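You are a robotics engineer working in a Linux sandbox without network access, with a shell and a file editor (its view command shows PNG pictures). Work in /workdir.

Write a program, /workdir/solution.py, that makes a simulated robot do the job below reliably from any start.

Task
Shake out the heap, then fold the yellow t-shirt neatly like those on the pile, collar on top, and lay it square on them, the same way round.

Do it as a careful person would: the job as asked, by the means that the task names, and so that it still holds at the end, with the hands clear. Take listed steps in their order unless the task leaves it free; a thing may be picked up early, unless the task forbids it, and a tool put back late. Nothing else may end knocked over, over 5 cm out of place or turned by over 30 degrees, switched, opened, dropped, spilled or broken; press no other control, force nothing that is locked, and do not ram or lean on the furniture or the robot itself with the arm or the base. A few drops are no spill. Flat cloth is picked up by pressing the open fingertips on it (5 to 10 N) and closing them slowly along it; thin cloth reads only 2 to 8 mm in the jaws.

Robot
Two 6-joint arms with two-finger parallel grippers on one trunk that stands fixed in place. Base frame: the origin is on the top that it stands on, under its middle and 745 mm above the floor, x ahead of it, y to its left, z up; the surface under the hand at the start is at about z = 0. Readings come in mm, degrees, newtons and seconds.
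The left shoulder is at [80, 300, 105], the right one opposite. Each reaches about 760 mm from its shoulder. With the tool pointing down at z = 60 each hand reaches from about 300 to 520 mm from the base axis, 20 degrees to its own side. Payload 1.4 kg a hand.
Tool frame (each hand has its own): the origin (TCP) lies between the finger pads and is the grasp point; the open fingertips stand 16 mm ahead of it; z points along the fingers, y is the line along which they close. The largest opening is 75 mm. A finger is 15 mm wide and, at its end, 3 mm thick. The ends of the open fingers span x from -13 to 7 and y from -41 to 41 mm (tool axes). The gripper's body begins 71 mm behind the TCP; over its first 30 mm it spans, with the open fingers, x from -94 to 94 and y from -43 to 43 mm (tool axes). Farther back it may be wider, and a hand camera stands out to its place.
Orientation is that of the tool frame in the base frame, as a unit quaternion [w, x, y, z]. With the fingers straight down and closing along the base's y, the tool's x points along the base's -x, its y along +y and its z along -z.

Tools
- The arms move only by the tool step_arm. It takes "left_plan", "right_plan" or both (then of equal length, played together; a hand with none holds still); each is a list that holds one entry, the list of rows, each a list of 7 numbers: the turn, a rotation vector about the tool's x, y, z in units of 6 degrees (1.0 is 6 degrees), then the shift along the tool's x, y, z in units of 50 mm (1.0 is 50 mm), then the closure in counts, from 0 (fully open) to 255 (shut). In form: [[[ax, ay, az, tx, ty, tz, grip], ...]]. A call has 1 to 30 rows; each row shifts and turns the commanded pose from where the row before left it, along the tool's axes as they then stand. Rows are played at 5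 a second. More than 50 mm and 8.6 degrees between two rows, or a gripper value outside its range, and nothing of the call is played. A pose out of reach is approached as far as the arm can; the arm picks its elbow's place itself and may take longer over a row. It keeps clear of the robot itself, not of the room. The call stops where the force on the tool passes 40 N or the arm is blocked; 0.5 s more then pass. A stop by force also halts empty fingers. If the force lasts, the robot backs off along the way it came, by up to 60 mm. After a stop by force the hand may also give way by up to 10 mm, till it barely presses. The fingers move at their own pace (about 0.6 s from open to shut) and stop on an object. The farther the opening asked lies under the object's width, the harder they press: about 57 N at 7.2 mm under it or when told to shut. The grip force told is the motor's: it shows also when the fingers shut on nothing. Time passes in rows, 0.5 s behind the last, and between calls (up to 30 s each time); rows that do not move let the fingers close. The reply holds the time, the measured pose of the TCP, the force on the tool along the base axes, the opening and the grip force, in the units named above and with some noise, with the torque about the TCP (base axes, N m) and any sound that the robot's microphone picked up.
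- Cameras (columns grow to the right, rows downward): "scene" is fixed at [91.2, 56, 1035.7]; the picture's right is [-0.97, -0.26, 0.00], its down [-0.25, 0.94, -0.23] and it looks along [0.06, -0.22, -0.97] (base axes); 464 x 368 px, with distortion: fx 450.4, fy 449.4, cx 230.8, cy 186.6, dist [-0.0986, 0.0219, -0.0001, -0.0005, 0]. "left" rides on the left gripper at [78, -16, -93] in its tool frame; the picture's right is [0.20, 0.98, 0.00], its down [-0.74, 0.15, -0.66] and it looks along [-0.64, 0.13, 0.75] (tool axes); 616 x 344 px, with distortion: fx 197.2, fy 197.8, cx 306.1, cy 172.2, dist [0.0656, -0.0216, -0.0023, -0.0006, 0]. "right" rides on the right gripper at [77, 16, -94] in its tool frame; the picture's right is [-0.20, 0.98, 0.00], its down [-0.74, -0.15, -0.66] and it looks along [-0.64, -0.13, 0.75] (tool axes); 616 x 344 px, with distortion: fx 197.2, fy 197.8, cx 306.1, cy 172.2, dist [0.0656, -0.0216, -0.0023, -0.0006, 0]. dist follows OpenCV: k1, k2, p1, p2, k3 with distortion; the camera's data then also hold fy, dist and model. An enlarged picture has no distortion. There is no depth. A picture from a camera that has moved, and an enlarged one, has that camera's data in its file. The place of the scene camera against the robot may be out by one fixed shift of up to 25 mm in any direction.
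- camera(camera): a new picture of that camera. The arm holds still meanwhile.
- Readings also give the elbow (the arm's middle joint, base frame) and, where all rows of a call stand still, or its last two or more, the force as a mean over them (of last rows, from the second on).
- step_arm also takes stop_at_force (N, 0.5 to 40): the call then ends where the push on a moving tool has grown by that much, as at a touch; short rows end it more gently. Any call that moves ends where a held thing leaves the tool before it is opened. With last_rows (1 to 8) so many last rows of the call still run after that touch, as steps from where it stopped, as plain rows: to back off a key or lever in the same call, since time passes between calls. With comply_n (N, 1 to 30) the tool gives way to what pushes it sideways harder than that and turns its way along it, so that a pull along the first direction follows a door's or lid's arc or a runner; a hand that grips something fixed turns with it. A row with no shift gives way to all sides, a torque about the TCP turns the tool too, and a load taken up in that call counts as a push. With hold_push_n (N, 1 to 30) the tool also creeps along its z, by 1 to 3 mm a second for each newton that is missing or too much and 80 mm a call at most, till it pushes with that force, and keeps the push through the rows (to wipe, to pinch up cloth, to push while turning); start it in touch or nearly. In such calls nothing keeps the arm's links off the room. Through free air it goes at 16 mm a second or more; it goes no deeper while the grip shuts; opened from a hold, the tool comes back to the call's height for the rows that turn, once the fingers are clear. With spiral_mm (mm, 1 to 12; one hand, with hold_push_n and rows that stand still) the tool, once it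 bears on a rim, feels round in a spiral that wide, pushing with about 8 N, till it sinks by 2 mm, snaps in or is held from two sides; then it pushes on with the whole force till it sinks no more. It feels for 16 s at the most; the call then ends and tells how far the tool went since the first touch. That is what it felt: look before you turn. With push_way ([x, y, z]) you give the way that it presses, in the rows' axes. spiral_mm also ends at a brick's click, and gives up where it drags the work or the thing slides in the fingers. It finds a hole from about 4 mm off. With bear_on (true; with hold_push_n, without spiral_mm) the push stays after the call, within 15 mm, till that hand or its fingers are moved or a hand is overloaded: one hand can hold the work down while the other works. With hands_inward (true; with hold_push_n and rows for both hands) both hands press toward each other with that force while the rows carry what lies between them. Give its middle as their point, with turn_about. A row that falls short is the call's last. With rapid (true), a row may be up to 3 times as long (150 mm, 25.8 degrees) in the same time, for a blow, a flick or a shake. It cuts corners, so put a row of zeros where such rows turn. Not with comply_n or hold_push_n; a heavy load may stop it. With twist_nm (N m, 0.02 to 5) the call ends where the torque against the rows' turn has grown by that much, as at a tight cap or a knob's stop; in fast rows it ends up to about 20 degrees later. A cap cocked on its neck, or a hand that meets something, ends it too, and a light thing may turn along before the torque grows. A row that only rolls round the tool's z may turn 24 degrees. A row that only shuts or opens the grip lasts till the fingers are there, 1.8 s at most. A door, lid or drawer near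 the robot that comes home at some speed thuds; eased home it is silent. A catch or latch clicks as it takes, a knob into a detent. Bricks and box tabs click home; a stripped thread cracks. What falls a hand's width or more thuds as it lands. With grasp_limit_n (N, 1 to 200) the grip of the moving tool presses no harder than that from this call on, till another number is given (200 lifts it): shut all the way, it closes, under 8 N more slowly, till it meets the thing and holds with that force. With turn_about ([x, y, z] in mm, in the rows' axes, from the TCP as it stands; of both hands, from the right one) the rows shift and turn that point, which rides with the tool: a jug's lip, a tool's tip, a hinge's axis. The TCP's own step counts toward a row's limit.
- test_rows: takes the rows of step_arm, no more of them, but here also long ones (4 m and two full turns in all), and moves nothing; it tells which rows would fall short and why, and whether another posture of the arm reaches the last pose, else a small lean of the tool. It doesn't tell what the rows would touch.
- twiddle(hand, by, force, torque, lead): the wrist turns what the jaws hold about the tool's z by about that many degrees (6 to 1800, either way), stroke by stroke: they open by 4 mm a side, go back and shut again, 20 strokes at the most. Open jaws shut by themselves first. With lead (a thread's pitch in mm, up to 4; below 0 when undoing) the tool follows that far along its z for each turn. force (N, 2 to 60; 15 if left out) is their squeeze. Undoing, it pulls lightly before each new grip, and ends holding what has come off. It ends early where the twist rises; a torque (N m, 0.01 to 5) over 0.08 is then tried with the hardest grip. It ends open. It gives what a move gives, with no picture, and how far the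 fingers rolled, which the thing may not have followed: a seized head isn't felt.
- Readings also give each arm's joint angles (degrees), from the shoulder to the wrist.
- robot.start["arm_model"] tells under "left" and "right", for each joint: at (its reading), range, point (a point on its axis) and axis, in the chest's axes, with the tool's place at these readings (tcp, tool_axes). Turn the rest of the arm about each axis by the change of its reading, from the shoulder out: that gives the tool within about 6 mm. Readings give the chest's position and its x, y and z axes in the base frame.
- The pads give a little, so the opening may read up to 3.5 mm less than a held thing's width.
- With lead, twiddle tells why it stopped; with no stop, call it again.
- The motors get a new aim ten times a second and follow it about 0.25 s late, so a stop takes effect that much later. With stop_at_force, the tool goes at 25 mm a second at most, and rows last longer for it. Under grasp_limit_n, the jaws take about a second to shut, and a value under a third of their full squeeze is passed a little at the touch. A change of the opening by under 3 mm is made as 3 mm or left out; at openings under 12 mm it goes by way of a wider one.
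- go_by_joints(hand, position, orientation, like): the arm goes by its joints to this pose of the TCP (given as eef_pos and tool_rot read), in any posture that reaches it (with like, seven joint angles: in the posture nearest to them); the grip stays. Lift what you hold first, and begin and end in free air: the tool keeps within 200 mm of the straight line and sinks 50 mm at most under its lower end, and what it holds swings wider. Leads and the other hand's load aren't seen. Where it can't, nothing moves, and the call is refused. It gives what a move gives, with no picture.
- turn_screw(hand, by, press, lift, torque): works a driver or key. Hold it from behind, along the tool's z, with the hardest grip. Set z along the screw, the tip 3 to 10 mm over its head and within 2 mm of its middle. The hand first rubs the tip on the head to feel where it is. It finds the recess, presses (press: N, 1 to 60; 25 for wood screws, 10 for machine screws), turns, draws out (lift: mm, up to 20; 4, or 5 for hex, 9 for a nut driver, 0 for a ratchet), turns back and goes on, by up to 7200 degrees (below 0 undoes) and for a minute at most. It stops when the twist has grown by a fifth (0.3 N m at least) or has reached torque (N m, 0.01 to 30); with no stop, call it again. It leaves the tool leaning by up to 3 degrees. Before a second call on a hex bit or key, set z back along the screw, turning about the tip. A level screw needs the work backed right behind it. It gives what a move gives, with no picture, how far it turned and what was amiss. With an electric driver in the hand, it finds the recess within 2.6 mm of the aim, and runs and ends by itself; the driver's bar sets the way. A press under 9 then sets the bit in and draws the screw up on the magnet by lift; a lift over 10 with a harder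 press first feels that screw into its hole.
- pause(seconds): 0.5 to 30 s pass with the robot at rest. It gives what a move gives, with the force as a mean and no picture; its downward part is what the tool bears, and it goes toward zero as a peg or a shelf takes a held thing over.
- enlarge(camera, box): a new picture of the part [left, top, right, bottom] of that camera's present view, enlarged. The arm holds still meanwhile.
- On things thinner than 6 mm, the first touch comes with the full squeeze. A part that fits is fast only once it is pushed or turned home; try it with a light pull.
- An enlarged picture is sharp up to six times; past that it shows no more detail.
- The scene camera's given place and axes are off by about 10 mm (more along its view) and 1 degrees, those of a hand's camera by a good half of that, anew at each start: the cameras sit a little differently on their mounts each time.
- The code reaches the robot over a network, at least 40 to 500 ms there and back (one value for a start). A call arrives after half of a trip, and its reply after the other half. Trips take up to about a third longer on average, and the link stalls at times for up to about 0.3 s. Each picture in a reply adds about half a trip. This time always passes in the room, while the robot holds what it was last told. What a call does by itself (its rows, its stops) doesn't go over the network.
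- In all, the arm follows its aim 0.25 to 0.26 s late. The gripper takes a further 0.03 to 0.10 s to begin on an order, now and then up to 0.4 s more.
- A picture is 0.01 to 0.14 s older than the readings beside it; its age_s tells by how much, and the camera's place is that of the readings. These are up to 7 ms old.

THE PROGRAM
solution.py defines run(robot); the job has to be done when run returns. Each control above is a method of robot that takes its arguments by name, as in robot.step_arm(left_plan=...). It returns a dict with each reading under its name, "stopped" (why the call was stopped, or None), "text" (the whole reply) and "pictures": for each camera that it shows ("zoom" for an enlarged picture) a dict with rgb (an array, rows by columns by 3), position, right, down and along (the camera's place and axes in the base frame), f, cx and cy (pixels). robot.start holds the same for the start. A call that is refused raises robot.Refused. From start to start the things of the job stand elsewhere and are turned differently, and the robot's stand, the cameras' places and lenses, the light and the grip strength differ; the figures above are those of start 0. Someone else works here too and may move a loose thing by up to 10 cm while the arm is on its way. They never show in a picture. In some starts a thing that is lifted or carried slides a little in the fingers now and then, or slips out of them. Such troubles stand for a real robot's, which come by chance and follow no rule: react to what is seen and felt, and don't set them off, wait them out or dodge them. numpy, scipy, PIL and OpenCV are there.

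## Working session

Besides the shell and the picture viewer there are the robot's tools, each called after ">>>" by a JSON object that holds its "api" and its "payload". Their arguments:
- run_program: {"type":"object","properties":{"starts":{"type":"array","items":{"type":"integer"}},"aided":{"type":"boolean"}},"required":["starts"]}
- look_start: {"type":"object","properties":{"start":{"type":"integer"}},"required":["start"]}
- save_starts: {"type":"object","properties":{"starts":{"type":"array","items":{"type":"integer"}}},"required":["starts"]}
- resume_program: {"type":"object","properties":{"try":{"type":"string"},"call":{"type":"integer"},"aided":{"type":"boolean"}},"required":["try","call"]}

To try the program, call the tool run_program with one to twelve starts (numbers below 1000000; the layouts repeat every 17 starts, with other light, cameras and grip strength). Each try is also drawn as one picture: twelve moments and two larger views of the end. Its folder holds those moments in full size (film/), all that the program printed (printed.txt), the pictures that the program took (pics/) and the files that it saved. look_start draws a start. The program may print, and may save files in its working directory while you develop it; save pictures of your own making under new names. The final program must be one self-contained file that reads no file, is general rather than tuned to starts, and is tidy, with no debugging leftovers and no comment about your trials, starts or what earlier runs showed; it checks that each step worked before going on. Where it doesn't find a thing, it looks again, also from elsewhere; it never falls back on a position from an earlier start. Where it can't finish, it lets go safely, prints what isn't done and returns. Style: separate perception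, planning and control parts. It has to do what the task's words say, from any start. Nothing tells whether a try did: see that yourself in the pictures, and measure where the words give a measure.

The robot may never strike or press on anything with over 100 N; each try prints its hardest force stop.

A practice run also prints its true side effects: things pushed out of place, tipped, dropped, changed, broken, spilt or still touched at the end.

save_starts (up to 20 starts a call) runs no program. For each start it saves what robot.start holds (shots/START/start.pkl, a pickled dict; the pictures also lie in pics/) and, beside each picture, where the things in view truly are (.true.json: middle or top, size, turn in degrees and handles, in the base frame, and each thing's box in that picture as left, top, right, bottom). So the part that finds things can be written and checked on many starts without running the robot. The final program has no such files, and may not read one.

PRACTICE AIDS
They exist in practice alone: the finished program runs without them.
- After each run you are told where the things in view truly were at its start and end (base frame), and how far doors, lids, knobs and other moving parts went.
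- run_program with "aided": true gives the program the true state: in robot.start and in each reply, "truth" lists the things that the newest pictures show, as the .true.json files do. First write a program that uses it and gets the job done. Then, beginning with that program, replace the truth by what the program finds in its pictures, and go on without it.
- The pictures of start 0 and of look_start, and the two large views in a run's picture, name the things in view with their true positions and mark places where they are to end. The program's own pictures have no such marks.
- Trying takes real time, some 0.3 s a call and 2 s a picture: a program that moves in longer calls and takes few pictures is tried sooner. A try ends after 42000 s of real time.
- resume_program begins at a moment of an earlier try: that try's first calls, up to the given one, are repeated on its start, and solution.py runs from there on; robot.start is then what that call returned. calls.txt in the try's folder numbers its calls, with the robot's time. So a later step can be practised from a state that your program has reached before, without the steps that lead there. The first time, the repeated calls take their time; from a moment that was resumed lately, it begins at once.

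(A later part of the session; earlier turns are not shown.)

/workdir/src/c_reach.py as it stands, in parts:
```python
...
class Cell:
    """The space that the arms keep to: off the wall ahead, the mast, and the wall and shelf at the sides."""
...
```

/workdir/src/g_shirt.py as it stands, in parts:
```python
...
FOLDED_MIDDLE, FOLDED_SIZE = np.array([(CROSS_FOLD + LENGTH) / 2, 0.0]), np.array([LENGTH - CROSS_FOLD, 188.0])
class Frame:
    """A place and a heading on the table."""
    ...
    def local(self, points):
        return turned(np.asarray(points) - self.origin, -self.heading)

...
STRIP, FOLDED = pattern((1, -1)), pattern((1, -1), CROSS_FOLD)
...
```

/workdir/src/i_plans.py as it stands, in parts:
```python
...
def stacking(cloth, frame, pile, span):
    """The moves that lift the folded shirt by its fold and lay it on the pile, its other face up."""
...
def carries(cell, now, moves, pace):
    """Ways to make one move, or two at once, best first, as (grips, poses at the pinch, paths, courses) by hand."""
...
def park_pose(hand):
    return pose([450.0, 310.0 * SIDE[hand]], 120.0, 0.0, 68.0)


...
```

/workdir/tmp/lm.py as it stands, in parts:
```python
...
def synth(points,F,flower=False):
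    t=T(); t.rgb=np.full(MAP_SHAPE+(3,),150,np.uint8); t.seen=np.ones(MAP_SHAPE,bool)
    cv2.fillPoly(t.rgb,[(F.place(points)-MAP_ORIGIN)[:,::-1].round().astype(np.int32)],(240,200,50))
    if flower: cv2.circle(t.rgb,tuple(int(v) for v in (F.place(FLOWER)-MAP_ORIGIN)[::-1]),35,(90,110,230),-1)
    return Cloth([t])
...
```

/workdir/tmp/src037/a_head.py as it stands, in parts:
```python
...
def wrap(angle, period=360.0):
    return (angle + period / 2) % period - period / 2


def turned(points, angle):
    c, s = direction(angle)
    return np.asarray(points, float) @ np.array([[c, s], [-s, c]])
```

View /workdir/tmp/a.png

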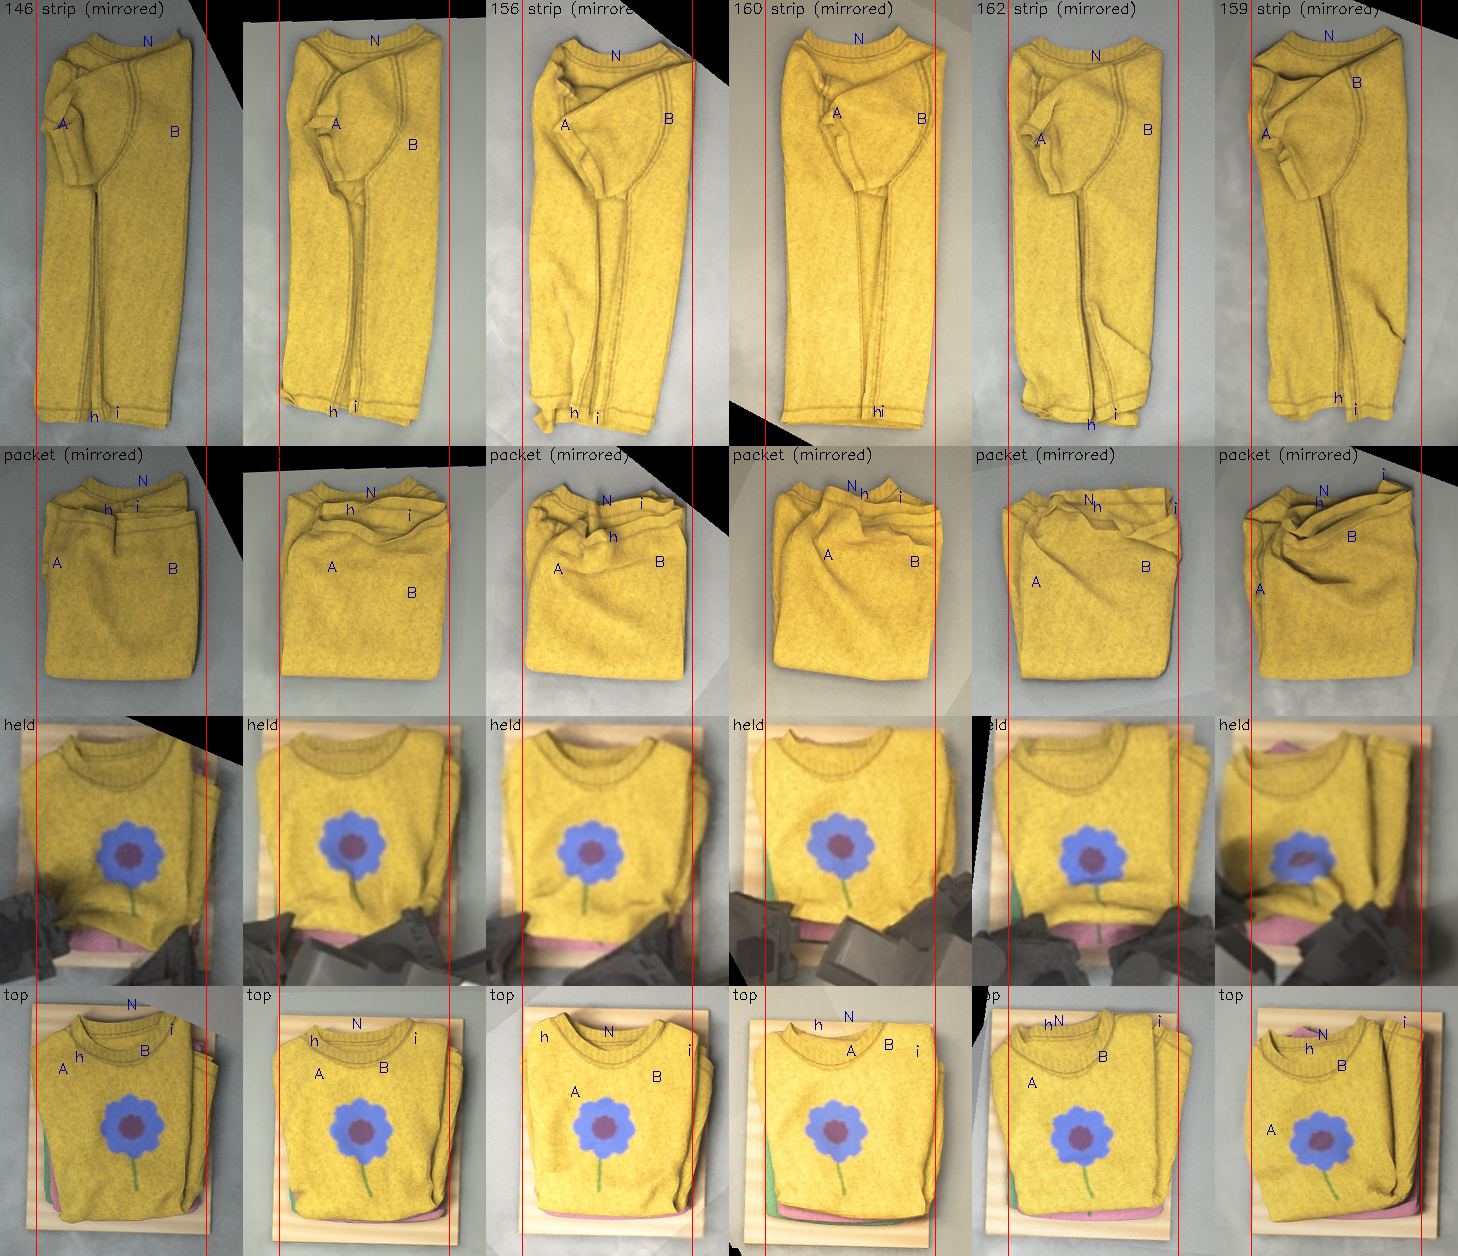

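```bash
cd /workdir/tmp; python r9.py 025,026,027,028,029,037 2>&1 | cut -c1-230
```

```text
025 0 R  | l v  67 skew  -27 lean [ -5. -38.] -> v  68 skew   45 lean [ -3. -65.] | r v -68 skew    9 lean [10. 14.] -> v -68 skew  -27 lean [13. 25.] ['l lag 38.6 gap 0.0', 'r lag -5.5 gap 7.2', 'l lag -2.1 gap 4.9']
025 15 R  | l v  47 skew  -36 lean [-11. -37.] -> v  51 skew   36 lean [-13. -64.] | r v -55 skew   27 lean [ 6. 16.] -> v -51 skew  -36 lean [12. 16.] ['l lag -0.3 gap 9.0', 'r lag -8.8 gap 8.6']
025 3 L  | r v  62 skew  -18 lean [16.  8.] -> v  67 skew   45 lean [-27.   1.] | l v -73 skew   27 lean [-5. 38.] -> v -67 skew   -9 lean [-27.  49.] ['r lag 0.6 gap 7.4', 'l lag -0.3 gap 7.4']
025 4 L  | r v  45 skew  -45 lean [  0. -17.] -> v  51 skew   54 lean [-56.  -2.] | l v -57 skew    9 lean [ 7. 38.] -> v -51 skew   -9 lean [-27.  49.] ['r lag 10.3 gap 6.6', 'l lag -6.8 gap 7.3']
025 6 L  | r v  48 skew  -36 lean [  8. -11.] -> v  51 skew   45 lean [  1. -27.] | l v -54 skew   18 lean [ 1. 38.] -> v -51 skew  -18 lean [-37.  41.] ['r lag 0.8 gap 7.2', 'l lag -4.4 gap 8.1']
025 7 L  | r v  55 skew  -45 lean [  0. -17.] -> v  51 skew   54 lean [-57. -18.] | l v -47 skew    9 lean [ 7. 37.] -> v -51 skew    0 lean [-34.  44.] ['r lag -12.0 gap 8.3', 'l lag -6.4 gap 9.0']
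025 9 L  | r v  67 skew  -27 lean [13. -2.] -> v  68 skew   18 lean [-34.  -7.] | l v -68 skew   18 lean [ 1. 38.] -> v -67 skew  -18 lean [-32.  57.] ['r lag -3.2 gap 6.9', 'l lag -1.1 gap 6.6']
025 14 L  | r v  48 skew  -36 lean [27. 15.] -> v  51 skew   45 lean [-49.   1.] | l v -54 skew   18 lean [ 1. 38.] -> v -51 skew   -9 lean [-11.  46.] ['r lag -7.2 gap 8.2', 'l lag -1.7 gap 7.4']
026 0 R  | l v  62 skew  -27 lean [ -5. -38.] -> v  67 skew   45 lean [ -3. -65.] | r v -73 skew    9 lean [10. 14.] -> v -68 skew   -9 lean [18.  1.] ['l lag -8.4 gap 4.9', 'r lag -3.9 gap 7.5', 'l lag -7.5 gap 4.9']
026 2 R  | l v  64 skew   -9 lean [  7. -37.] -> v  68 skew   -9 lean [ 29. -49.] | r v -71 skew    9 lean [10. 14.] -> v -68 skew  -18 lean [ 9. 27.] ['l lag 0.6 gap 1.6', 'r lag -4.7 gap 6.1', 'l lag -1.0 gap 4.0']
026 5 R  | l v  68 skew  -27 lean [ -5. -38.] -> v  68 skew   54 lean [  7. -65.] | r v -67 skew    9 lean [10. 14.] -> v -67 skew  -27 lean [ 9. 18.] ['l lag -3.8 gap 6.4', 'r lag -5.4 gap 6.6']
026 8 R  | l v  65 skew  -27 lean [ -5. -38.] -> v  67 skew   36 lean [-13. -64.] | r v -70 skew    9 lean [10. 14.] -> v -68 skew   -9 lean [18.  1.] ['l lag -10.5 gap 7.6', 'r lag -5.5 gap 7.0']
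026 11 R  | l v  62 skew  -27 lean [ -5. -38.] -> v  68 skew   54 lean [  7. -65.] | r v -73 skew    9 lean [10. 14.] -> v -67 skew  -27 lean [ 9. 18.] ['l lag -5.0 gap 5.3', 'r lag -5.1 gap 6.9', 'l lag -3.3 gap 3.9']
026 3 L  | r v  67 skew  -27 lean [13. -2.] -> v  67 skew   18 lean [-34.  -7.] | l v -68 skew   18 lean [ 1. 38.] -> v -68 skew  -18 lean [-32.  57.] ['r lag -1.3 gap 8.6', 'l lag -3.1 gap 7.0']
026 4 L  | r v  73 skew  -27 lean [13. -2.] -> v  67 skew   27 lean [-45. -18.] | l v -62 skew   27 lean [-5. 38.] -> v -68 skew  -18 lean [-37.  42.] ['r lag 1.3 gap 7.6', 'l lag -0.5 gap 7.7']
026 6 L  | r v  63 skew  -27 lean [24. 19.] -> v  68 skew   36 lean [-65.   7.] | l v -72 skew   18 lean [ 3. 30.] -> v -67 skew  -18 lean [-24.  37.] ['r lag -5.9 gap 7.0', 'l lag -4.4 gap 6.7']
026 7 L  | r v  73 skew  -45 lean [  0. -17.] -> v  67 skew   54 lean [-57. -18.] | l v -62 skew    9 lean [ 9. 22.] -> v -68 skew    0 lean [-34.  28.] ['r lag 0.7 gap 6.2', 'l lag -7.7 gap 6.9']
026 9 L  | r v  73 skew  -45 lean [  0. -17.] -> v  67 skew   36 lean [-46. -18.] | l v -62 skew    0 lean [12. 28.] -> v -67 skew    9 lean [-40.  38.] ['r lag 1.4 gap 5.1', 'l lag -7.3 gap 7.5', 'r lag -1.0 gap 7.5']
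026 14 L  | r v  71 skew  -27 lean [13. -2.] -> v  68 skew   36 lean [-51. -12.] | l v -64 skew   27 lean [-5. 38.] -> v -67 skew  -18 lean [-35.  49.] ['r lag -4.1 gap 7.0', 'l lag -3.4 gap 6.6']
027 7 L  | r v  62 skew  -27 lean [ 9. -9.] -> v  68 skew   27 lean [-52.  -4.] | l v -73 skew   -9 lean [18. 34.] -> v -67 skew   18 lean [-14.  42.] ['r lag -2.3 gap 6.4', 'l lag -7.5 gap 6.9']
027 9 L  | r v  62 skew  -27 lean [13. -2.] -> v  67 skew   27 lean [-32. -12.] | l v -73 skew    0 lean [12. 44.] -> v -68 skew   -9 lean [-41.  51.] ['r lag 5.2 gap 8.4', 'l lag -7.6 gap 6.6']
027 14 L  | r v  69 skew  -27 lean [13. -2.] -> v  67 skew   27 lean [-52.  -4.] | l v -66 skew   27 lean [-5. 38.] -> v -68 skew  -18 lean [-19.  52.] ['r lag -0.9 gap 7.0', 'l lag -4.5 gap 4.7']
027 16 L  | r v  61 skew  -27 lean [17.  5.] -> v  67 skew   54 lean [-46.  11.] | l v -74 skew   -9 lean [19. 42.] -> v -68 skew   18 lean [-14.  42.] ['r lag 2.1 gap 6.9', 'l lag -6.6 gap 7.2']
027 20 L  | r v  63 skew  -27 lean [ 9. -9.] -> v  68 skew   27 lean [-52.  -4.] | l v -72 skew   -9 lean [18. 34.] -> v -67 skew   18 lean [-14.  42.] ['r lag -1.0 gap 7.0', 'l lag -8.0 gap 6.8']
028 103 R  | l v  66 skew    0 lean [ 13. -36.] -> v  68 skew  -18 lean [ 21. -53.] | r v -69 skew    9 lean [10. 14.] -> v -67 skew   -9 lean [20.  9.] ['l lag -7.2 gap 6.2', 'r lag -7.3 gap 6.2']
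028 114 R  | l v  67 skew   -9 lean [  7. -38.] -> v  67 skew    9 lean [ 25. -41.] | r v -68 skew    9 lean [10. 14.] -> v -67 skew  -18 lean [ 6. 19.] ['l lag -8.0 gap 6.6', 'r lag -11.3 gap 6.6']
028 115 R  | l v  67 skew   -9 lean [  7. -37.] -> v  67 skew   -9 lean [ 29. -49.] | r v -68 skew    9 lean [10. 14.] -> v -68 skew  -18 lean [ 9. 27.] ['l lag -5.5 gap 3.7', 'r lag -8.2 gap 6.1', 'l lag -5.5 gap 4.8']
028 117 R  | l v  68 skew    0 lean [ 13. -36.] -> v  67 skew    0 lean [ 18. -44.] | r v -67 skew    9 lean [10. 14.] -> v -68 skew   -9 lean [21. 17.] ['l lag -6.8 gap 5.8', 'r lag -7.5 gap 6.1']
028 105 L  | r v  62 skew  -27 lean [13. -2.] -> v  68 skew   27 lean [-32. -12.] | l v -73 skew   18 lean [ 1. 38.] -> v -67 skew   -9 lean [-41.  51.] ['r lag -4.6 gap 7.6', 'l lag -5.2 gap 6.8']
028 108 L  | r v  66 skew  -27 lean [20. 12.] -> v  68 skew   36 lean [-40.  25.] | l v -69 skew   27 lean [-5. 38.] -> v -68 skew  -27 lean [-10.  55.] ['r lag 6.1 gap 6.6', 'l lag -2.8 gap 7.0']
028 109 L  | r v  62 skew  -27 lean [ 9. -9.] -> v  67 skew   27 lean [-30. -47.] | l v -73 skew   18 lean [ 3. 31.] -> v -68 skew   -9 lean [-44.  27.] ['r lag -2.3 gap 4.8', 'l lag -6.2 gap 6.4']
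028 111 L  | r v  70 skew  -27 lean [ 9. -9.] -> v  67 skew   18 lean [-31. -14.] | l v -65 skew    0 lean [12. 36.] -> v -68 skew    0 lean [-34.  44.] ['r lag -2.8 gap 7.0', 'l lag -8.9 gap 7.0']
028 112 L  | r v  69 skew  -27 lean [17.  5.] -> v  68 skew   36 lean [-51. -12.] | l v -66 skew   18 lean [ 1. 38.] -> v -68 skew  -18 lean [-34.  49.] ['r lag -0.3 gap 7.2', 'l lag -6.8 gap 6.0']
028 116 L  | r v  66 skew  -27 lean [13. -2.] -> v  67 skew   27 lean [-32. -12.] | l v -69 skew   27 lean [-5. 38.] -> v -68 skew  -18 lean [-35.  49.] ['r lag 0.8 gap 7.6', 'l lag -5.3 gap 4.2', 'l lag -5.0 gap 4.1']
028 118 L  | r v  62 skew  -27 lean [13. -2.] -> v  68 skew   27 lean [-45. -18.] | l v -73 skew   18 lean [ 1. 38.] -> v -68 skew  -18 lean [-37.  41.] ['r lag 6.6 gap 4.6', 'l lag -4.8 gap 6.5']
029 136 R  | l v  68 skew   -9 lean [  9. -38.] -> v  68 skew  -18 lean [ 21. -53.] | r v -67 skew    9 lean [12. 14.] -> v -67 skew   -9 lean [20.  9.] ['l lag -5.7 gap 6.8', 'r lag -2.7 gap 8.4']
029 137 R  | l v  68 skew   -9 lean [  9. -38.] -> v  67 skew  -18 lean [ 21. -53.] | r v -67 skew    0 lean [15. 12.] -> v -68 skew    0 lean [18. 12.] ['l lag -4.4 gap 4.9', 'r lag -4.1 gap 8.6']
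029 138 R  | l v  62 skew   -9 lean [  9. -38.] -> v  67 skew   -9 lean [ 29. -49.] | r v -73 skew    9 lean [12. 14.] -> v -68 skew  -18 lean [ 9. 27.] ['l lag -2.7 gap 6.2', 'r lag -8.1 gap 6.9']
029 141 R  | l v  63 skew   -9 lean [  9. -38.] -> v  67 skew    9 lean [ 25. -41.] | r v -72 skew    9 lean [12. 14.] -> v -68 skew  -18 lean [ 9. 27.] ['l lag -3.0 gap 8.6', 'r lag -7.0 gap 7.8']
029 149 R  | l v  67 skew   -9 lean [  9. -38.] -> v  68 skew   -9 lean [ 29. -49.] | r v -68 skew    9 lean [12. 14.] -> v -67 skew  -18 lean [ 9. 27.] ['l lag -6.6 gap 6.5', 'r lag -7.4 gap 7.7']
029 139 L  | r v  61 skew  -18 lean [20. 15.] -> v  68 skew   45 lean [-55.   7.] | l v -74 skew   27 lean [-3. 39.] -> v -67 skew   -9 lean [-27.  49.] ['r lag 6.4 gap 7.0', 'l lag -1.7 gap 6.8']
029 140 L  | r v  75 skew  -27 lean [15. -3.] -> v  67 skew   27 lean [-32. -12.] | l v -60 skew   18 lean [ 3. 39.] -> v -68 skew  -18 lean [-34.  49.] ['r lag -12.6 gap 8.6', 'l lag -3.7 gap 6.3']
029 143 L  | r v  71 skew  -18 lean [18.  7.] -> v  68 skew   45 lean [-38.  13.] | l v -64 skew    0 lean [15. 44.] -> v -67 skew   -9 lean [-27.  49.] ['r lag -2.8 gap 6.8', 'l lag -5.5 gap 6.5']
029 145 L  | r v  66 skew  -27 lean [15. -3.] -> v  68 skew   27 lean [-32. -12.] | l v -69 skew   18 lean [ 3. 39.] -> v -67 skew   -9 lean [-40.  51.] ['r lag -3.3 gap 7.6', 'l lag -2.1 gap 6.7']
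029 146 L  | r v  68 skew  -27 lean [ 11. -10.] -> v  67 skew   27 lean [-52.  -4.] | l v -67 skew   -9 lean [20. 33.] -> v -68 skew   18 lean [-14.  42.] ['r lag -2.4 gap 6.5', 'l lag -2.9 gap 5.0']
029 150 L  | r v  72 skew  -18 lean [15. -1.] -> v  68 skew   18 lean [-44. -19.] | l v -63 skew   36 lean [-9. 38.] -> v -67 skew  -18 lean [-37.  41.] ['r lag 5.8 gap 6.8', 'l lag -2.0 gap 4.8']
037 153 R  | l v  67 skew   -9 lean [  9. -38.] -> v  74 skew    0 lean [ 18. -44.] | r v -68 skew    9 lean [12. 14.] -> v -74 skew  -27 lean [13. 25.] ['l lag -1.5 gap 3.8', 'r lag -3.7 gap 7.7', 'l lag -1.2 gap 5.8']
037 154 R  | l v  68 skew   -9 lean [  9. -38.] -> v  74 skew   36 lean [-13. -64.] | r v -67 skew    9 lean [12. 14.] -> v -74 skew   -9 lean [18.  1.] ['l lag -8.4 gap 5.3', 'r lag -5.9 gap 7.1']
037 158 R  | l v  65 skew   -9 lean [  9. -38.] -> v  74 skew    9 lean [ 25. -41.] | r v -70 skew    9 lean [12. 14.] -> v -74 skew  -27 lean [ 9. 18.] ['l lag -9.4 gap 5.9', 'r lag -5.2 gap 6.3']
037 158 R  | l v  66 skew   -9 lean [  9. -38.] -> v  74 skew   -9 lean [ 29. -49.] | r v -69 skew    9 lean [12. 14.] -> v -74 skew  -27 lean [ 9. 18.] ['l lag -5.7 gap 5.2', 'r lag -8.1 gap 7.3']
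037 165 R  | l v  69 skew    0 lean [ 14. -36.] -> v  74 skew  -18 lean [ 21. -53.] | r v -66 skew   18 lean [13.  8.] -> v -74 skew  -27 lean [ 9. 18.] ['l lag 8.5 gap 3.6', 'r lag -5.4 gap 7.6', 'l lag 6.5 gap 4.0']
037 156 L  | r v  63 skew  -27 lean [ 11. -10.] -> v  74 skew   27 lean [-36.  -5.] | l v -72 skew   18 lean [ 5. 31.] -> v -74 skew  -18 lean [-32.  57.] ['r lag -5.3 gap 6.2', 'l lag -6.7 gap 6.1']
037 156 L  | r v  69 skew  -27 lean [26. 18.] -> v  74 skew   54 lean [-40.   7.] | l v -66 skew   18 lean [ 5. 31.] -> v -74 skew   -9 lean [-28.  41.] ['r lag -1.3 gap 3.5', 'l lag -35.8 gap 3.8', 'r lag -6.2 gap 5.6', 'l lag -3
037 157 L  | r v  67 skew  -27 lean [15. -3.] -> v  74 skew   27 lean [-48. -11.] | l v -68 skew   18 lean [ 3. 39.] -> v -74 skew   -9 lean [-40.  51.] ['r lag -0.0 gap 7.2', 'l lag -3.2 gap 6.0']
037 159 L  | r v  65 skew  -27 lean [22. 11.] -> v  74 skew   36 lean [-40.  25.] | l v -70 skew   -9 lean [21. 41.] -> v -74 skew   27 lean [-4. 47.] ['r lag 10.2 gap 3.8', 'l lag -6.4 gap 6.4', 'r lag 6.6 gap 4.3']
037 160 L  | r v  71 skew  -18 lean [17.  7.] -> v  74 skew   45 lean [-44.  18.] | l v -64 skew   27 lean [-3. 39.] -> v -74 skew  -18 lean [-19.  52.] ['r lag 0.5 gap 7.4', 'l lag -4.5 gap 7.6']
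037 162 L  | r v  67 skew  -27 lean [15. -3.] -> v  74 skew   18 lean [-31. -14.] | l v -68 skew   -9 lean [21. 41.] -> v -74 skew    9 lean [-40.  38.] ['r lag -5.9 gap 7.8', 'l lag -2.4 gap 8.4']
037 167 L  | r v  68 skew  -27 lean [15. -3.] -> v  74 skew   27 lean [-48. -11.] | l v -67 skew   18 lean [ 0. 46.] -> v -74 skew   -9 lean [-41.  51.] ['r lag 2.7 gap 7.0', 'l lag -1.6 gap 4.3', 'l lag -6.9 gap 4.7']
037 169 L  | r v  69 skew  -18 lean [15. -1.] -> v  74 skew   18 lean [-44. -19.] | l v -66 skew   18 lean [ 0. 46.] -> v -74 skew   -9 lean [-42.  43.] ['r lag 0.9 gap 6.2', 'l lag -3.4 gap 3.1', 'l lag -8.2 gap 3.4']
```

```bash
cd /workdir/tmp; python p7.py 026,027,028 >/dev/null; cat r6.py
```

```text
from lm import *
from i_plans import *
now={h:park_pose(h) for h in SIDE}
g=int(sys.argv[1]); C=Cell(); C.open_side=g
mid,hd,home=((305,-115),-86,Frame([100,600],5,FOLDED_MIDDLE)) if g>0 else ((455,0),0,Frame([350,-580],180,FOLDED_MIDDLE))
for dx,dy,dh in [(0,0,0),(0,25,0),(0,40,0),(0,55,0),(0,-40,0),(-40,0,0),(40,0,0),(0,0,12),(0,0,-12),(0,25,10),(-25,25,0),(25,25,0)]:
    F=Frame(np.add(mid,(dx,dy)),hd+dh,FOLDED_MIDDLE); c=synth(FOLDED,F); t=time.time(); r=None
    for k,pile in enumerate(pile_places(c,home)):
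        C.pile=pile
        for span in FOLD_SPANS:
            if any(carries(C,now,stacking(c,F,pile,span),45)): r=(k,span,round(C.last_cost,1)); break
        if r or k>3: break
    print(g,dx,dy,dh,r,round(time.time()-t),flush=True)
```

View /workdir/tmp/a.png

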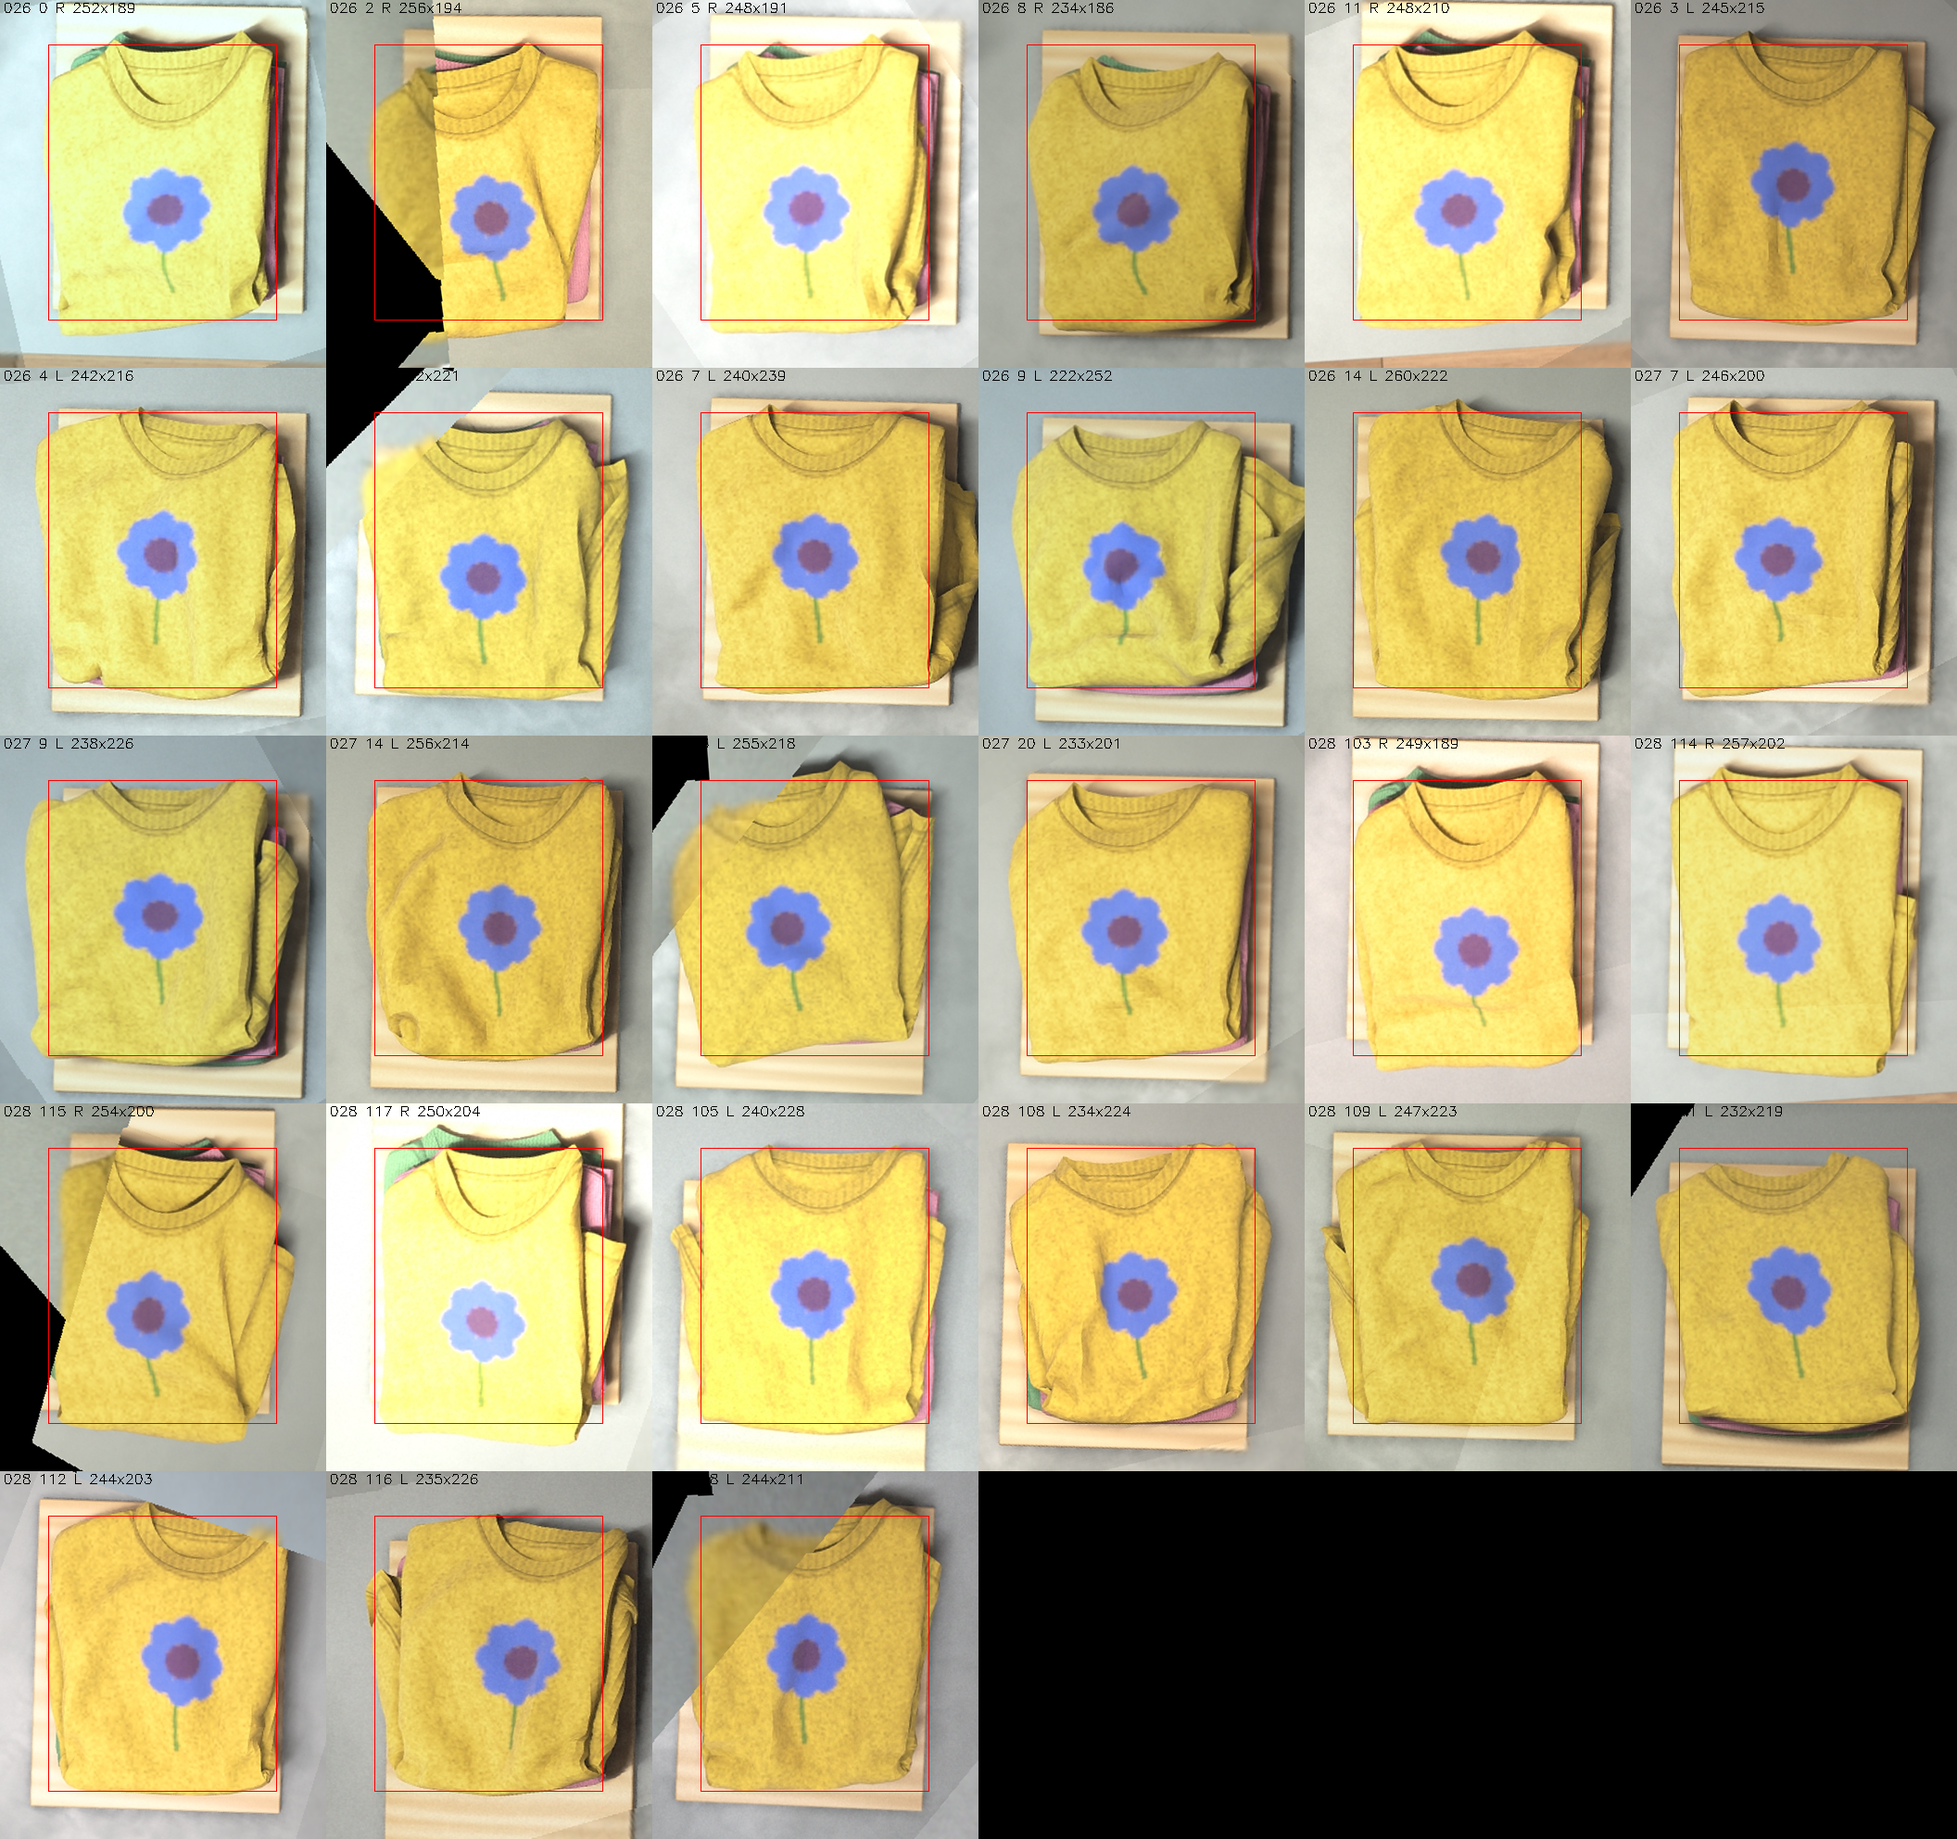

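```bash
cd /workdir/tmp; grep -h "^# located half" ../runs/037_start1{56,57,59,60,62,67,69}/log.txt ../runs/029_start1{39,43,45,46,50}/log.txt | cut -c1-80; grep -h "^# goal\|^# pile \[" ../runs/037_start1{56,57,59,60,62,67,69}/log.txt | cut -c1-50 | head -40; cat > s5.py <<'EOF'
from lm import *
import i_plans
from i_plans import *
now={h:park_pose(h) for h in SIDE}
C=Cell(); C.open_side=1
def show(F,P,w):
    g,c,p,_=w; o=''
    for h in sorted(c,key=lambda h:-F.local(c[h][:2])[1]):
        e=p[h][-1]
        o+=' | %s skew %4.0f lean %s -> %4.0f lean %s'%(h[0],wrap(c[h][3]+90-F.heading,180),turned(c[h][4:],-F.heading).round(),wrap(e[3]+90-P.heading,180),turned(e[4:],-P.heading-180).round())
    return o
if __name__=='__main__':
  F=Frame(np.array([305,-115]),-87,FOLDED_MIDDLE); c=synth(FOLDED,F)
  for span in (135,150):
    for hd,x,y in ((-4,415,140),(10,415,150),(20,415,160),(20,385,160),(30,400,170)):
      for lim in (45,9,0):
        P=C.pile=Frame([x,y],hd,FOLDED_MIDDLE); M=stacking(c,F,P,span); M[0][0].slack=(-lim,27)
        w=next(carries(C,now,M,45),None)
        print(span,hd,x,lim,w and '%.1f'%C.last_cost+show(F,P,w),flush=True)
EOF
python s5.py
```

```text
# located half [303.8 205.3] -89.8 0.81 35746.0
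# located half [254.  242.1] -82.3 0.75 63919.0
# located half [221.3 232.5] -78.1 0.82 32551.0
# located half [226.4 220.5] -79.5 0.82 32870.0
# located half [324.4 214. ] -92.6 0.98 35971.0
# located half [280.5 213.2] -79.5 0.77 37947.0
# located half [260.8 205.5] -86.4 0.76 38185.0
# located half [329.5 207.8] -88.8 0.8 38294.0
# located half [286.3 217. ] -84.9 0.96 35575.0
# located half [285.1 230.1] -87.6 1.0 36763.0
# located half [298. 241.] -86.6 0.99 36825.0
# located half [290.6 209.6] -83.2 0.75 41031.0
# located half [295.1 210.1] -84.7 0.93 70899.0
# located half [271.7 206.6] -80.3 0.8 39338.0
# located half [290.2 204.8] -86.4 1.0 38269.0
# located half [290.8 201.9] -85.6 0.89 65313.0
# located half [303.8 205.9] -87.6 0.99 36306.0
# located half [330.1 217.7] -94.2 0.83 40172.0
# pile [ 90.2 536.6] -5.6 0.97 35430.0 [294.6   0.
# pile [ 95. 540.] -2.5 0.96 35307.0 [293.9   0.6]
# goal [414.9 129.1] -4.0
# pile [415.5 129.8] -2.5 0.99 36767.0 [289.8   1.
# pile [415.5 130.1] -2.5 0.99 36784.0 [289.8   1.
# pile [147.  569.9] -3.3 0.98 36768.0 [288.5   0.
# pile [148.3 569.4] -2.7 0.97 36707.0 [288.3   1.
# goal [414.9 173.1] -4.0
# pile [413.8 161.9] -5.1 0.99 36938.0 [289.7   2.
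# pile [ 84.7 574.7] -2.4 0.88 32866.0 [293.3   0.
# pile [ 91.9 580.6] -3.5 0.95 34436.0 [294.1   1.
# goal [414.9 137.1] -4.0
# pile [410.9 147.4] -2.6 0.97 35971.0 [293.4   1.
# pile [174.9 570. ] 30.3 0.97 36491.0 [294.3  -0.
# pile [162.9 565.3] 32.0 0.94 34919.0 [295.   -0.
# goal [414.8 156.7] 7.987388999506834
# pile [427.8 157.1] 16.7 0.97 36513.0 [290.4   1.
# pile [179.7 714.5] 19.2 0.96 38749.0 [286.3   1.
# pile [155.1 675.6] 22.1 0.96 35810.0 [288.8   1.
# goal [415.  129.4] -1.89369493942678
# pile [396.4 127.7] 4.1 0.95 35125.0 [292.2   0.3
# pile [396.3 128. ] 4.0 0.95 35134.0 [292.4   0.2
# pile [175.8 691.4] 15.9 0.97 35755.0 [288.8   1.
# pile [ 65.  576.2] -14.1 0.92 40718.0 [289.4   1
# pile [ 58.9 592.1] -15.6 0.97 37678.0 [292.8  -0
# goal [414.9 131.1] -4.0
# pile [426.4 148.6] -2.6 0.99 36554.0 [290.3   1.
# pile [426.9 149. ] -2.7 0.99 36576.0 [290.1   1.
# pile [ 49.3 594.1] -14.0 0.98 37638.0 [292.7   0
# pile [ 51.5 569.2] 0.4 0.93 34532.0 [294.5   0.6
# pile [ 74.6 578.9] 0.9 0.97 36858.0 [288.7   1.8
# goal [414.9 144.1] -4.0
# pile [406.6 156.6] -2.6 0.99 36828.0 [291.3   1.
# pile [150.2 580.9] -6.8 1.0 37508.0 [287.5  -0. 
# pile [152.8 573.9] -4.9 0.99 37403.0 [288.7   1.
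# goal [414.9 161.1] -4.0
# pile [411.4 165.1] -3.9 0.98 36599.0 [289.    1.
# pile [412.2 166.2] -4.5 0.98 36347.0 [289.1   1.
# pile [161.7 581.6] -5.1 1.0 37319.0 [288.3   1.5
135 -4 415 45 8.5 | r skew  -27 lean [15. -3.] ->   27 lean [-48. -11.] | l skew   18 lean [ 3. 39.] ->   -9 lean [-41.  51.]
135 -4 415 9 12.6 | r skew   -9 lean [15.  2.] ->   36 lean [-32. -38.] | l skew   18 lean [ 0. 46.] ->   -9 lean [-41.  51.]
135 -4 415 0 16.6 | r skew    0 lean [14.  4.] ->   27 lean [ 16. -32.] | l skew   27 lean [-7. 46.] ->  -18 lean [-37.  41.]
135 10 415 45 8.1 | r skew  -18 lean [20. 15.] ->   36 lean [-36.  19.] | l skew   27 lean [-3. 39.] ->  -27 lean [-23.  61.]
135 10 415 9 11.0 | r skew   -9 lean [15.  2.] ->   36 lean [-36.  19.] | l skew   18 lean [ 0. 46.] ->  -18 lean [-19.  52.]
135 10 415 0 13.4 | r skew    0 lean [14.  4.] ->   18 lean [-42. -26.] | l skew   27 lean [-7. 46.] ->  -18 lean [-24.  37.]
135 20 415 45 8.5 | r skew  -18 lean [20. 15.] ->   36 lean [-65.   7.] | l skew   27 lean [-3. 39.] ->  -18 lean [-24.  37.]
135 20 415 9 10.5 | r skew   -9 lean [15.  2.] ->    9 lean [-46. -19.] | l skew   18 lean [ 0. 46.] ->   -9 lean [-28.  41.]
135 20 415 0 12.6 | r skew    0 lean [14.  4.] ->    9 lean [-46. -19.] | l skew   27 lean [-7. 46.] ->  -18 lean [-24.  37.]
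135 20 385 45 8.7 | r skew  -18 lean [20. 15.] ->   36 lean [-65.   7.] | l skew   27 lean [-3. 39.] ->  -18 lean [-24.  37.]
135 20 385 9 10.8 | r skew   -9 lean [15.  2.] ->    9 lean [-46. -19.] | l skew   18 lean [ 0. 46.] ->  -18 lean [-24.  37.]
135 20 385 0 12.7 | r skew    0 lean [14.  4.] ->    9 lean [-44. -27.] | l skew   27 lean [-7. 46.] ->  -27 lean [-37.  32.]
135 30 400 45 8.3 | r skew  -18 lean [20. 15.] ->   36 lean [-60.   1.] | l skew   27 lean [-3. 39.] ->  -18 lean [-24.  37.]
135 30 400 9 10.3 | r skew   -9 lean [15.  2.] ->    9 lean [-46. -19.] | l skew   18 lean [ 0. 46.] ->  -27 lean [-34.  40.]
135 30 400 0 12.0 | r skew    0 lean [14.  4.] ->    9 lean [-46. -19.] | l skew   27 lean [-7. 46.] ->  -27 lean [-34.  40.]
150 -4 415 45 9.2 | r skew  -18 lean [17.  7.] ->   18 lean [-47. -11.] | l skew   27 lean [-3. 39.] ->  -18 lean [-37.  41.]
150 -4 415 9 10.9 | r skew   -9 lean [16. 10.] ->   36 lean [-32. -38.] | l skew   27 lean [-3. 39.] ->  -18 lean [-37.  41.]
150 -4 415 0 13.6 | r skew    0 lean [14.  4.] ->   27 lean [ 16. -32.] | l skew   27 lean [-3. 39.] ->  -18 lean [-37.  41.]
150 10 415 45 7.1 | r skew  -18 lean [20. 15.] ->   36 lean [-40.  25.] | l skew   27 lean [-3. 39.] ->  -27 lean [-23.  61.]
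150 10 415 9 8.2 | r skew   -9 lean [16. 10.] ->   36 lean [-40.  25.] | l skew   27 lean [-3. 39.] ->  -27 lean [-23.  61.]
150 10 415 0 10.1 | r skew    0 lean [14.  4.] ->   18 lean [-42. -26.] | l skew   27 lean [-3. 39.] ->  -18 lean [-42.  26.]
150 20 415 45 7.7 | r skew  -18 lean [20. 15.] ->   27 lean [-36.  31.] | l skew   27 lean [-3. 39.] ->  -27 lean [-10.  55.]
150 20 415 9 8.4 | r skew   -9 lean [16. 10.] ->    9 lean [-46. -19.] | l skew   27 lean [-3. 39.] ->  -18 lean [-39.  34.]
150 20 415 0 9.2 | r skew    0 lean [14.  4.] ->    9 lean [-46. -19.] | l skew   27 lean [-3. 39.] ->  -18 lean [-39.  34.]
150 20 385 45 8.8 | r skew   -9 lean [16. 10.] ->    9 lean [-46. -19.] | l skew   27 lean [-3. 39.] ->  -18 lean [-26.  30.]
150 20 385 9 8.8 | r skew   -9 lean [16. 10.] ->    9 lean [-46. -19.] | l skew   27 lean [-3. 39.] ->  -18 lean [-26.  30.]
150 20 385 0 9.6 | r skew    0 lean [14.  4.] ->    9 lean [-46. -19.] | l skew   27 lean [-3. 39.] ->  -18 lean [-26.  30.]
150 30 400 45 7.4 | r skew  -18 lean [20. 15.] ->   27 lean [-59.  10.] | l skew   27 lean [-3. 39.] ->  -18 lean [-24.  37.]
150 30 400 9 8.1 | r skew   -9 lean [16. 10.] ->    9 lean [-46. -19.] | l skew   27 lean [-3. 39.] ->  -27 lean [-34.  40.]
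150 30 400 0 8.8 | r skew    0 lean [14.  4.] ->    0 lean [-48. -12.] | l skew   27 lean [-3. 39.] ->  -27 lean [-34.  40.]
```

```bash
cd /workdir/tmp; cat > s6.py <<'EOF'
from s5 import *
for x,hd in ((305,-87),(325,-80),(325,-93)):
  F=Frame(np.array([x,-115]),hd,FOLDED_MIDDLE); c=synth(FOLDED,F)
  for span in (135,150):
    P=C.pile=Frame([410,160],20,FOLDED_MIDDLE); print('x',x,'hd',hd,'span',span,' near: -18 -9 0 9 18 27')
    for sf in (-18,-9,0,9):
      o=''
      for sn in (-18,-9,0,9,18,27):
        M=stacking(c,F,P,span); M[0][0].slack=(sf,sf); M[1][0].slack=(sn,sn)
        w=next(carries(C,now,M,45),None)
        o+=' %5.1f(%3.0f,%3.0f)'%(C.last_cost,turned(w[1]['right'][4:],-F.heading)[1],turned(w[1]['left'][4:],-F.heading)[1]) if w else '       -       '
      print('%4d'%sf,o,flush=True)
EOF
time python s6.py
```

```text
x 305 hd -87 span 135  near: -18 -9 0 9 18 27
 -18        -              -              -              -          9.1( -1, 39)   8.5( 15, 39)
  -9        -              -              -              -         10.6(  2, 46)  11.5( 10, 46)
   0        -              -              -              -              -         12.6(  4, 46)
   9        -              -              -              -              -              -       
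x 305 hd -87 span 150  near: -18 -9 0 9 18 27
 -18        -              -              -              -         10.0( 15, 39)   7.7( 15, 39)
  -9        -              -              -              -         11.1(  2, 39)   8.4( 10, 39)
   0        -              -              -              -              -          9.2(  4, 39)
   9        -              -              -              -              -         14.3(  6, 46)
x 325 hd -80 span 135  near: -18 -9 0 9 18 27
 -18        -              -         10.4(  7, 44)   9.8( 15, 46)  10.2( 15, 46)       -       
  -9        -              -              -              -              -              -       
   0        -              -              -              -              -              -       
   9        -              -              -              -              -              -       
x 325 hd -80 span 150  near: -18 -9 0 9 18 27
 -18        -              -              -          7.0( 15, 38)   7.5( 15, 39)  20.0( 39, -1)
  -9        -              -              -          9.3( 10, 46)  10.1( 17, 46)       -       
   0        -              -              -         10.2(  4, 46)       -              -       
   9        -              -              -              -              -              -       
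x 325 hd -93 span 135  near: -18 -9 0 9 18 27
 -18        -              -         10.4( -1, 44)  10.5( -1, 46)  10.9( -1, 46)  11.7( -1, 46)
  -9        -              -              -              -              -         11.9( 10, 46)
   0        -              -              -              -              -              -       
   9        -              -              -              -              -              -       
x 325 hd -93 span 150  near: -18 -9 0 9 18 27
 -18   10.6( -1, 37)   9.9( -1, 41)   8.2( -1, 36)   8.1( -1, 38)   8.9( -1, 39)  11.8( -1, 46)
  -9        -              -         10.2( 10, 44)  10.2( 10, 46)  10.2( 17, 46)  10.6( 17, 46)
   0        -              -         11.4(  4, 44)  11.4(  4, 46)  12.1(  4, 46)  11.3( 12, 46)
   9        -              -              -              -         11.0(  6, 46)  11.9(  6, 46)
real	1m32.000s
user	1m31.626s
sys	0m0.178s
```

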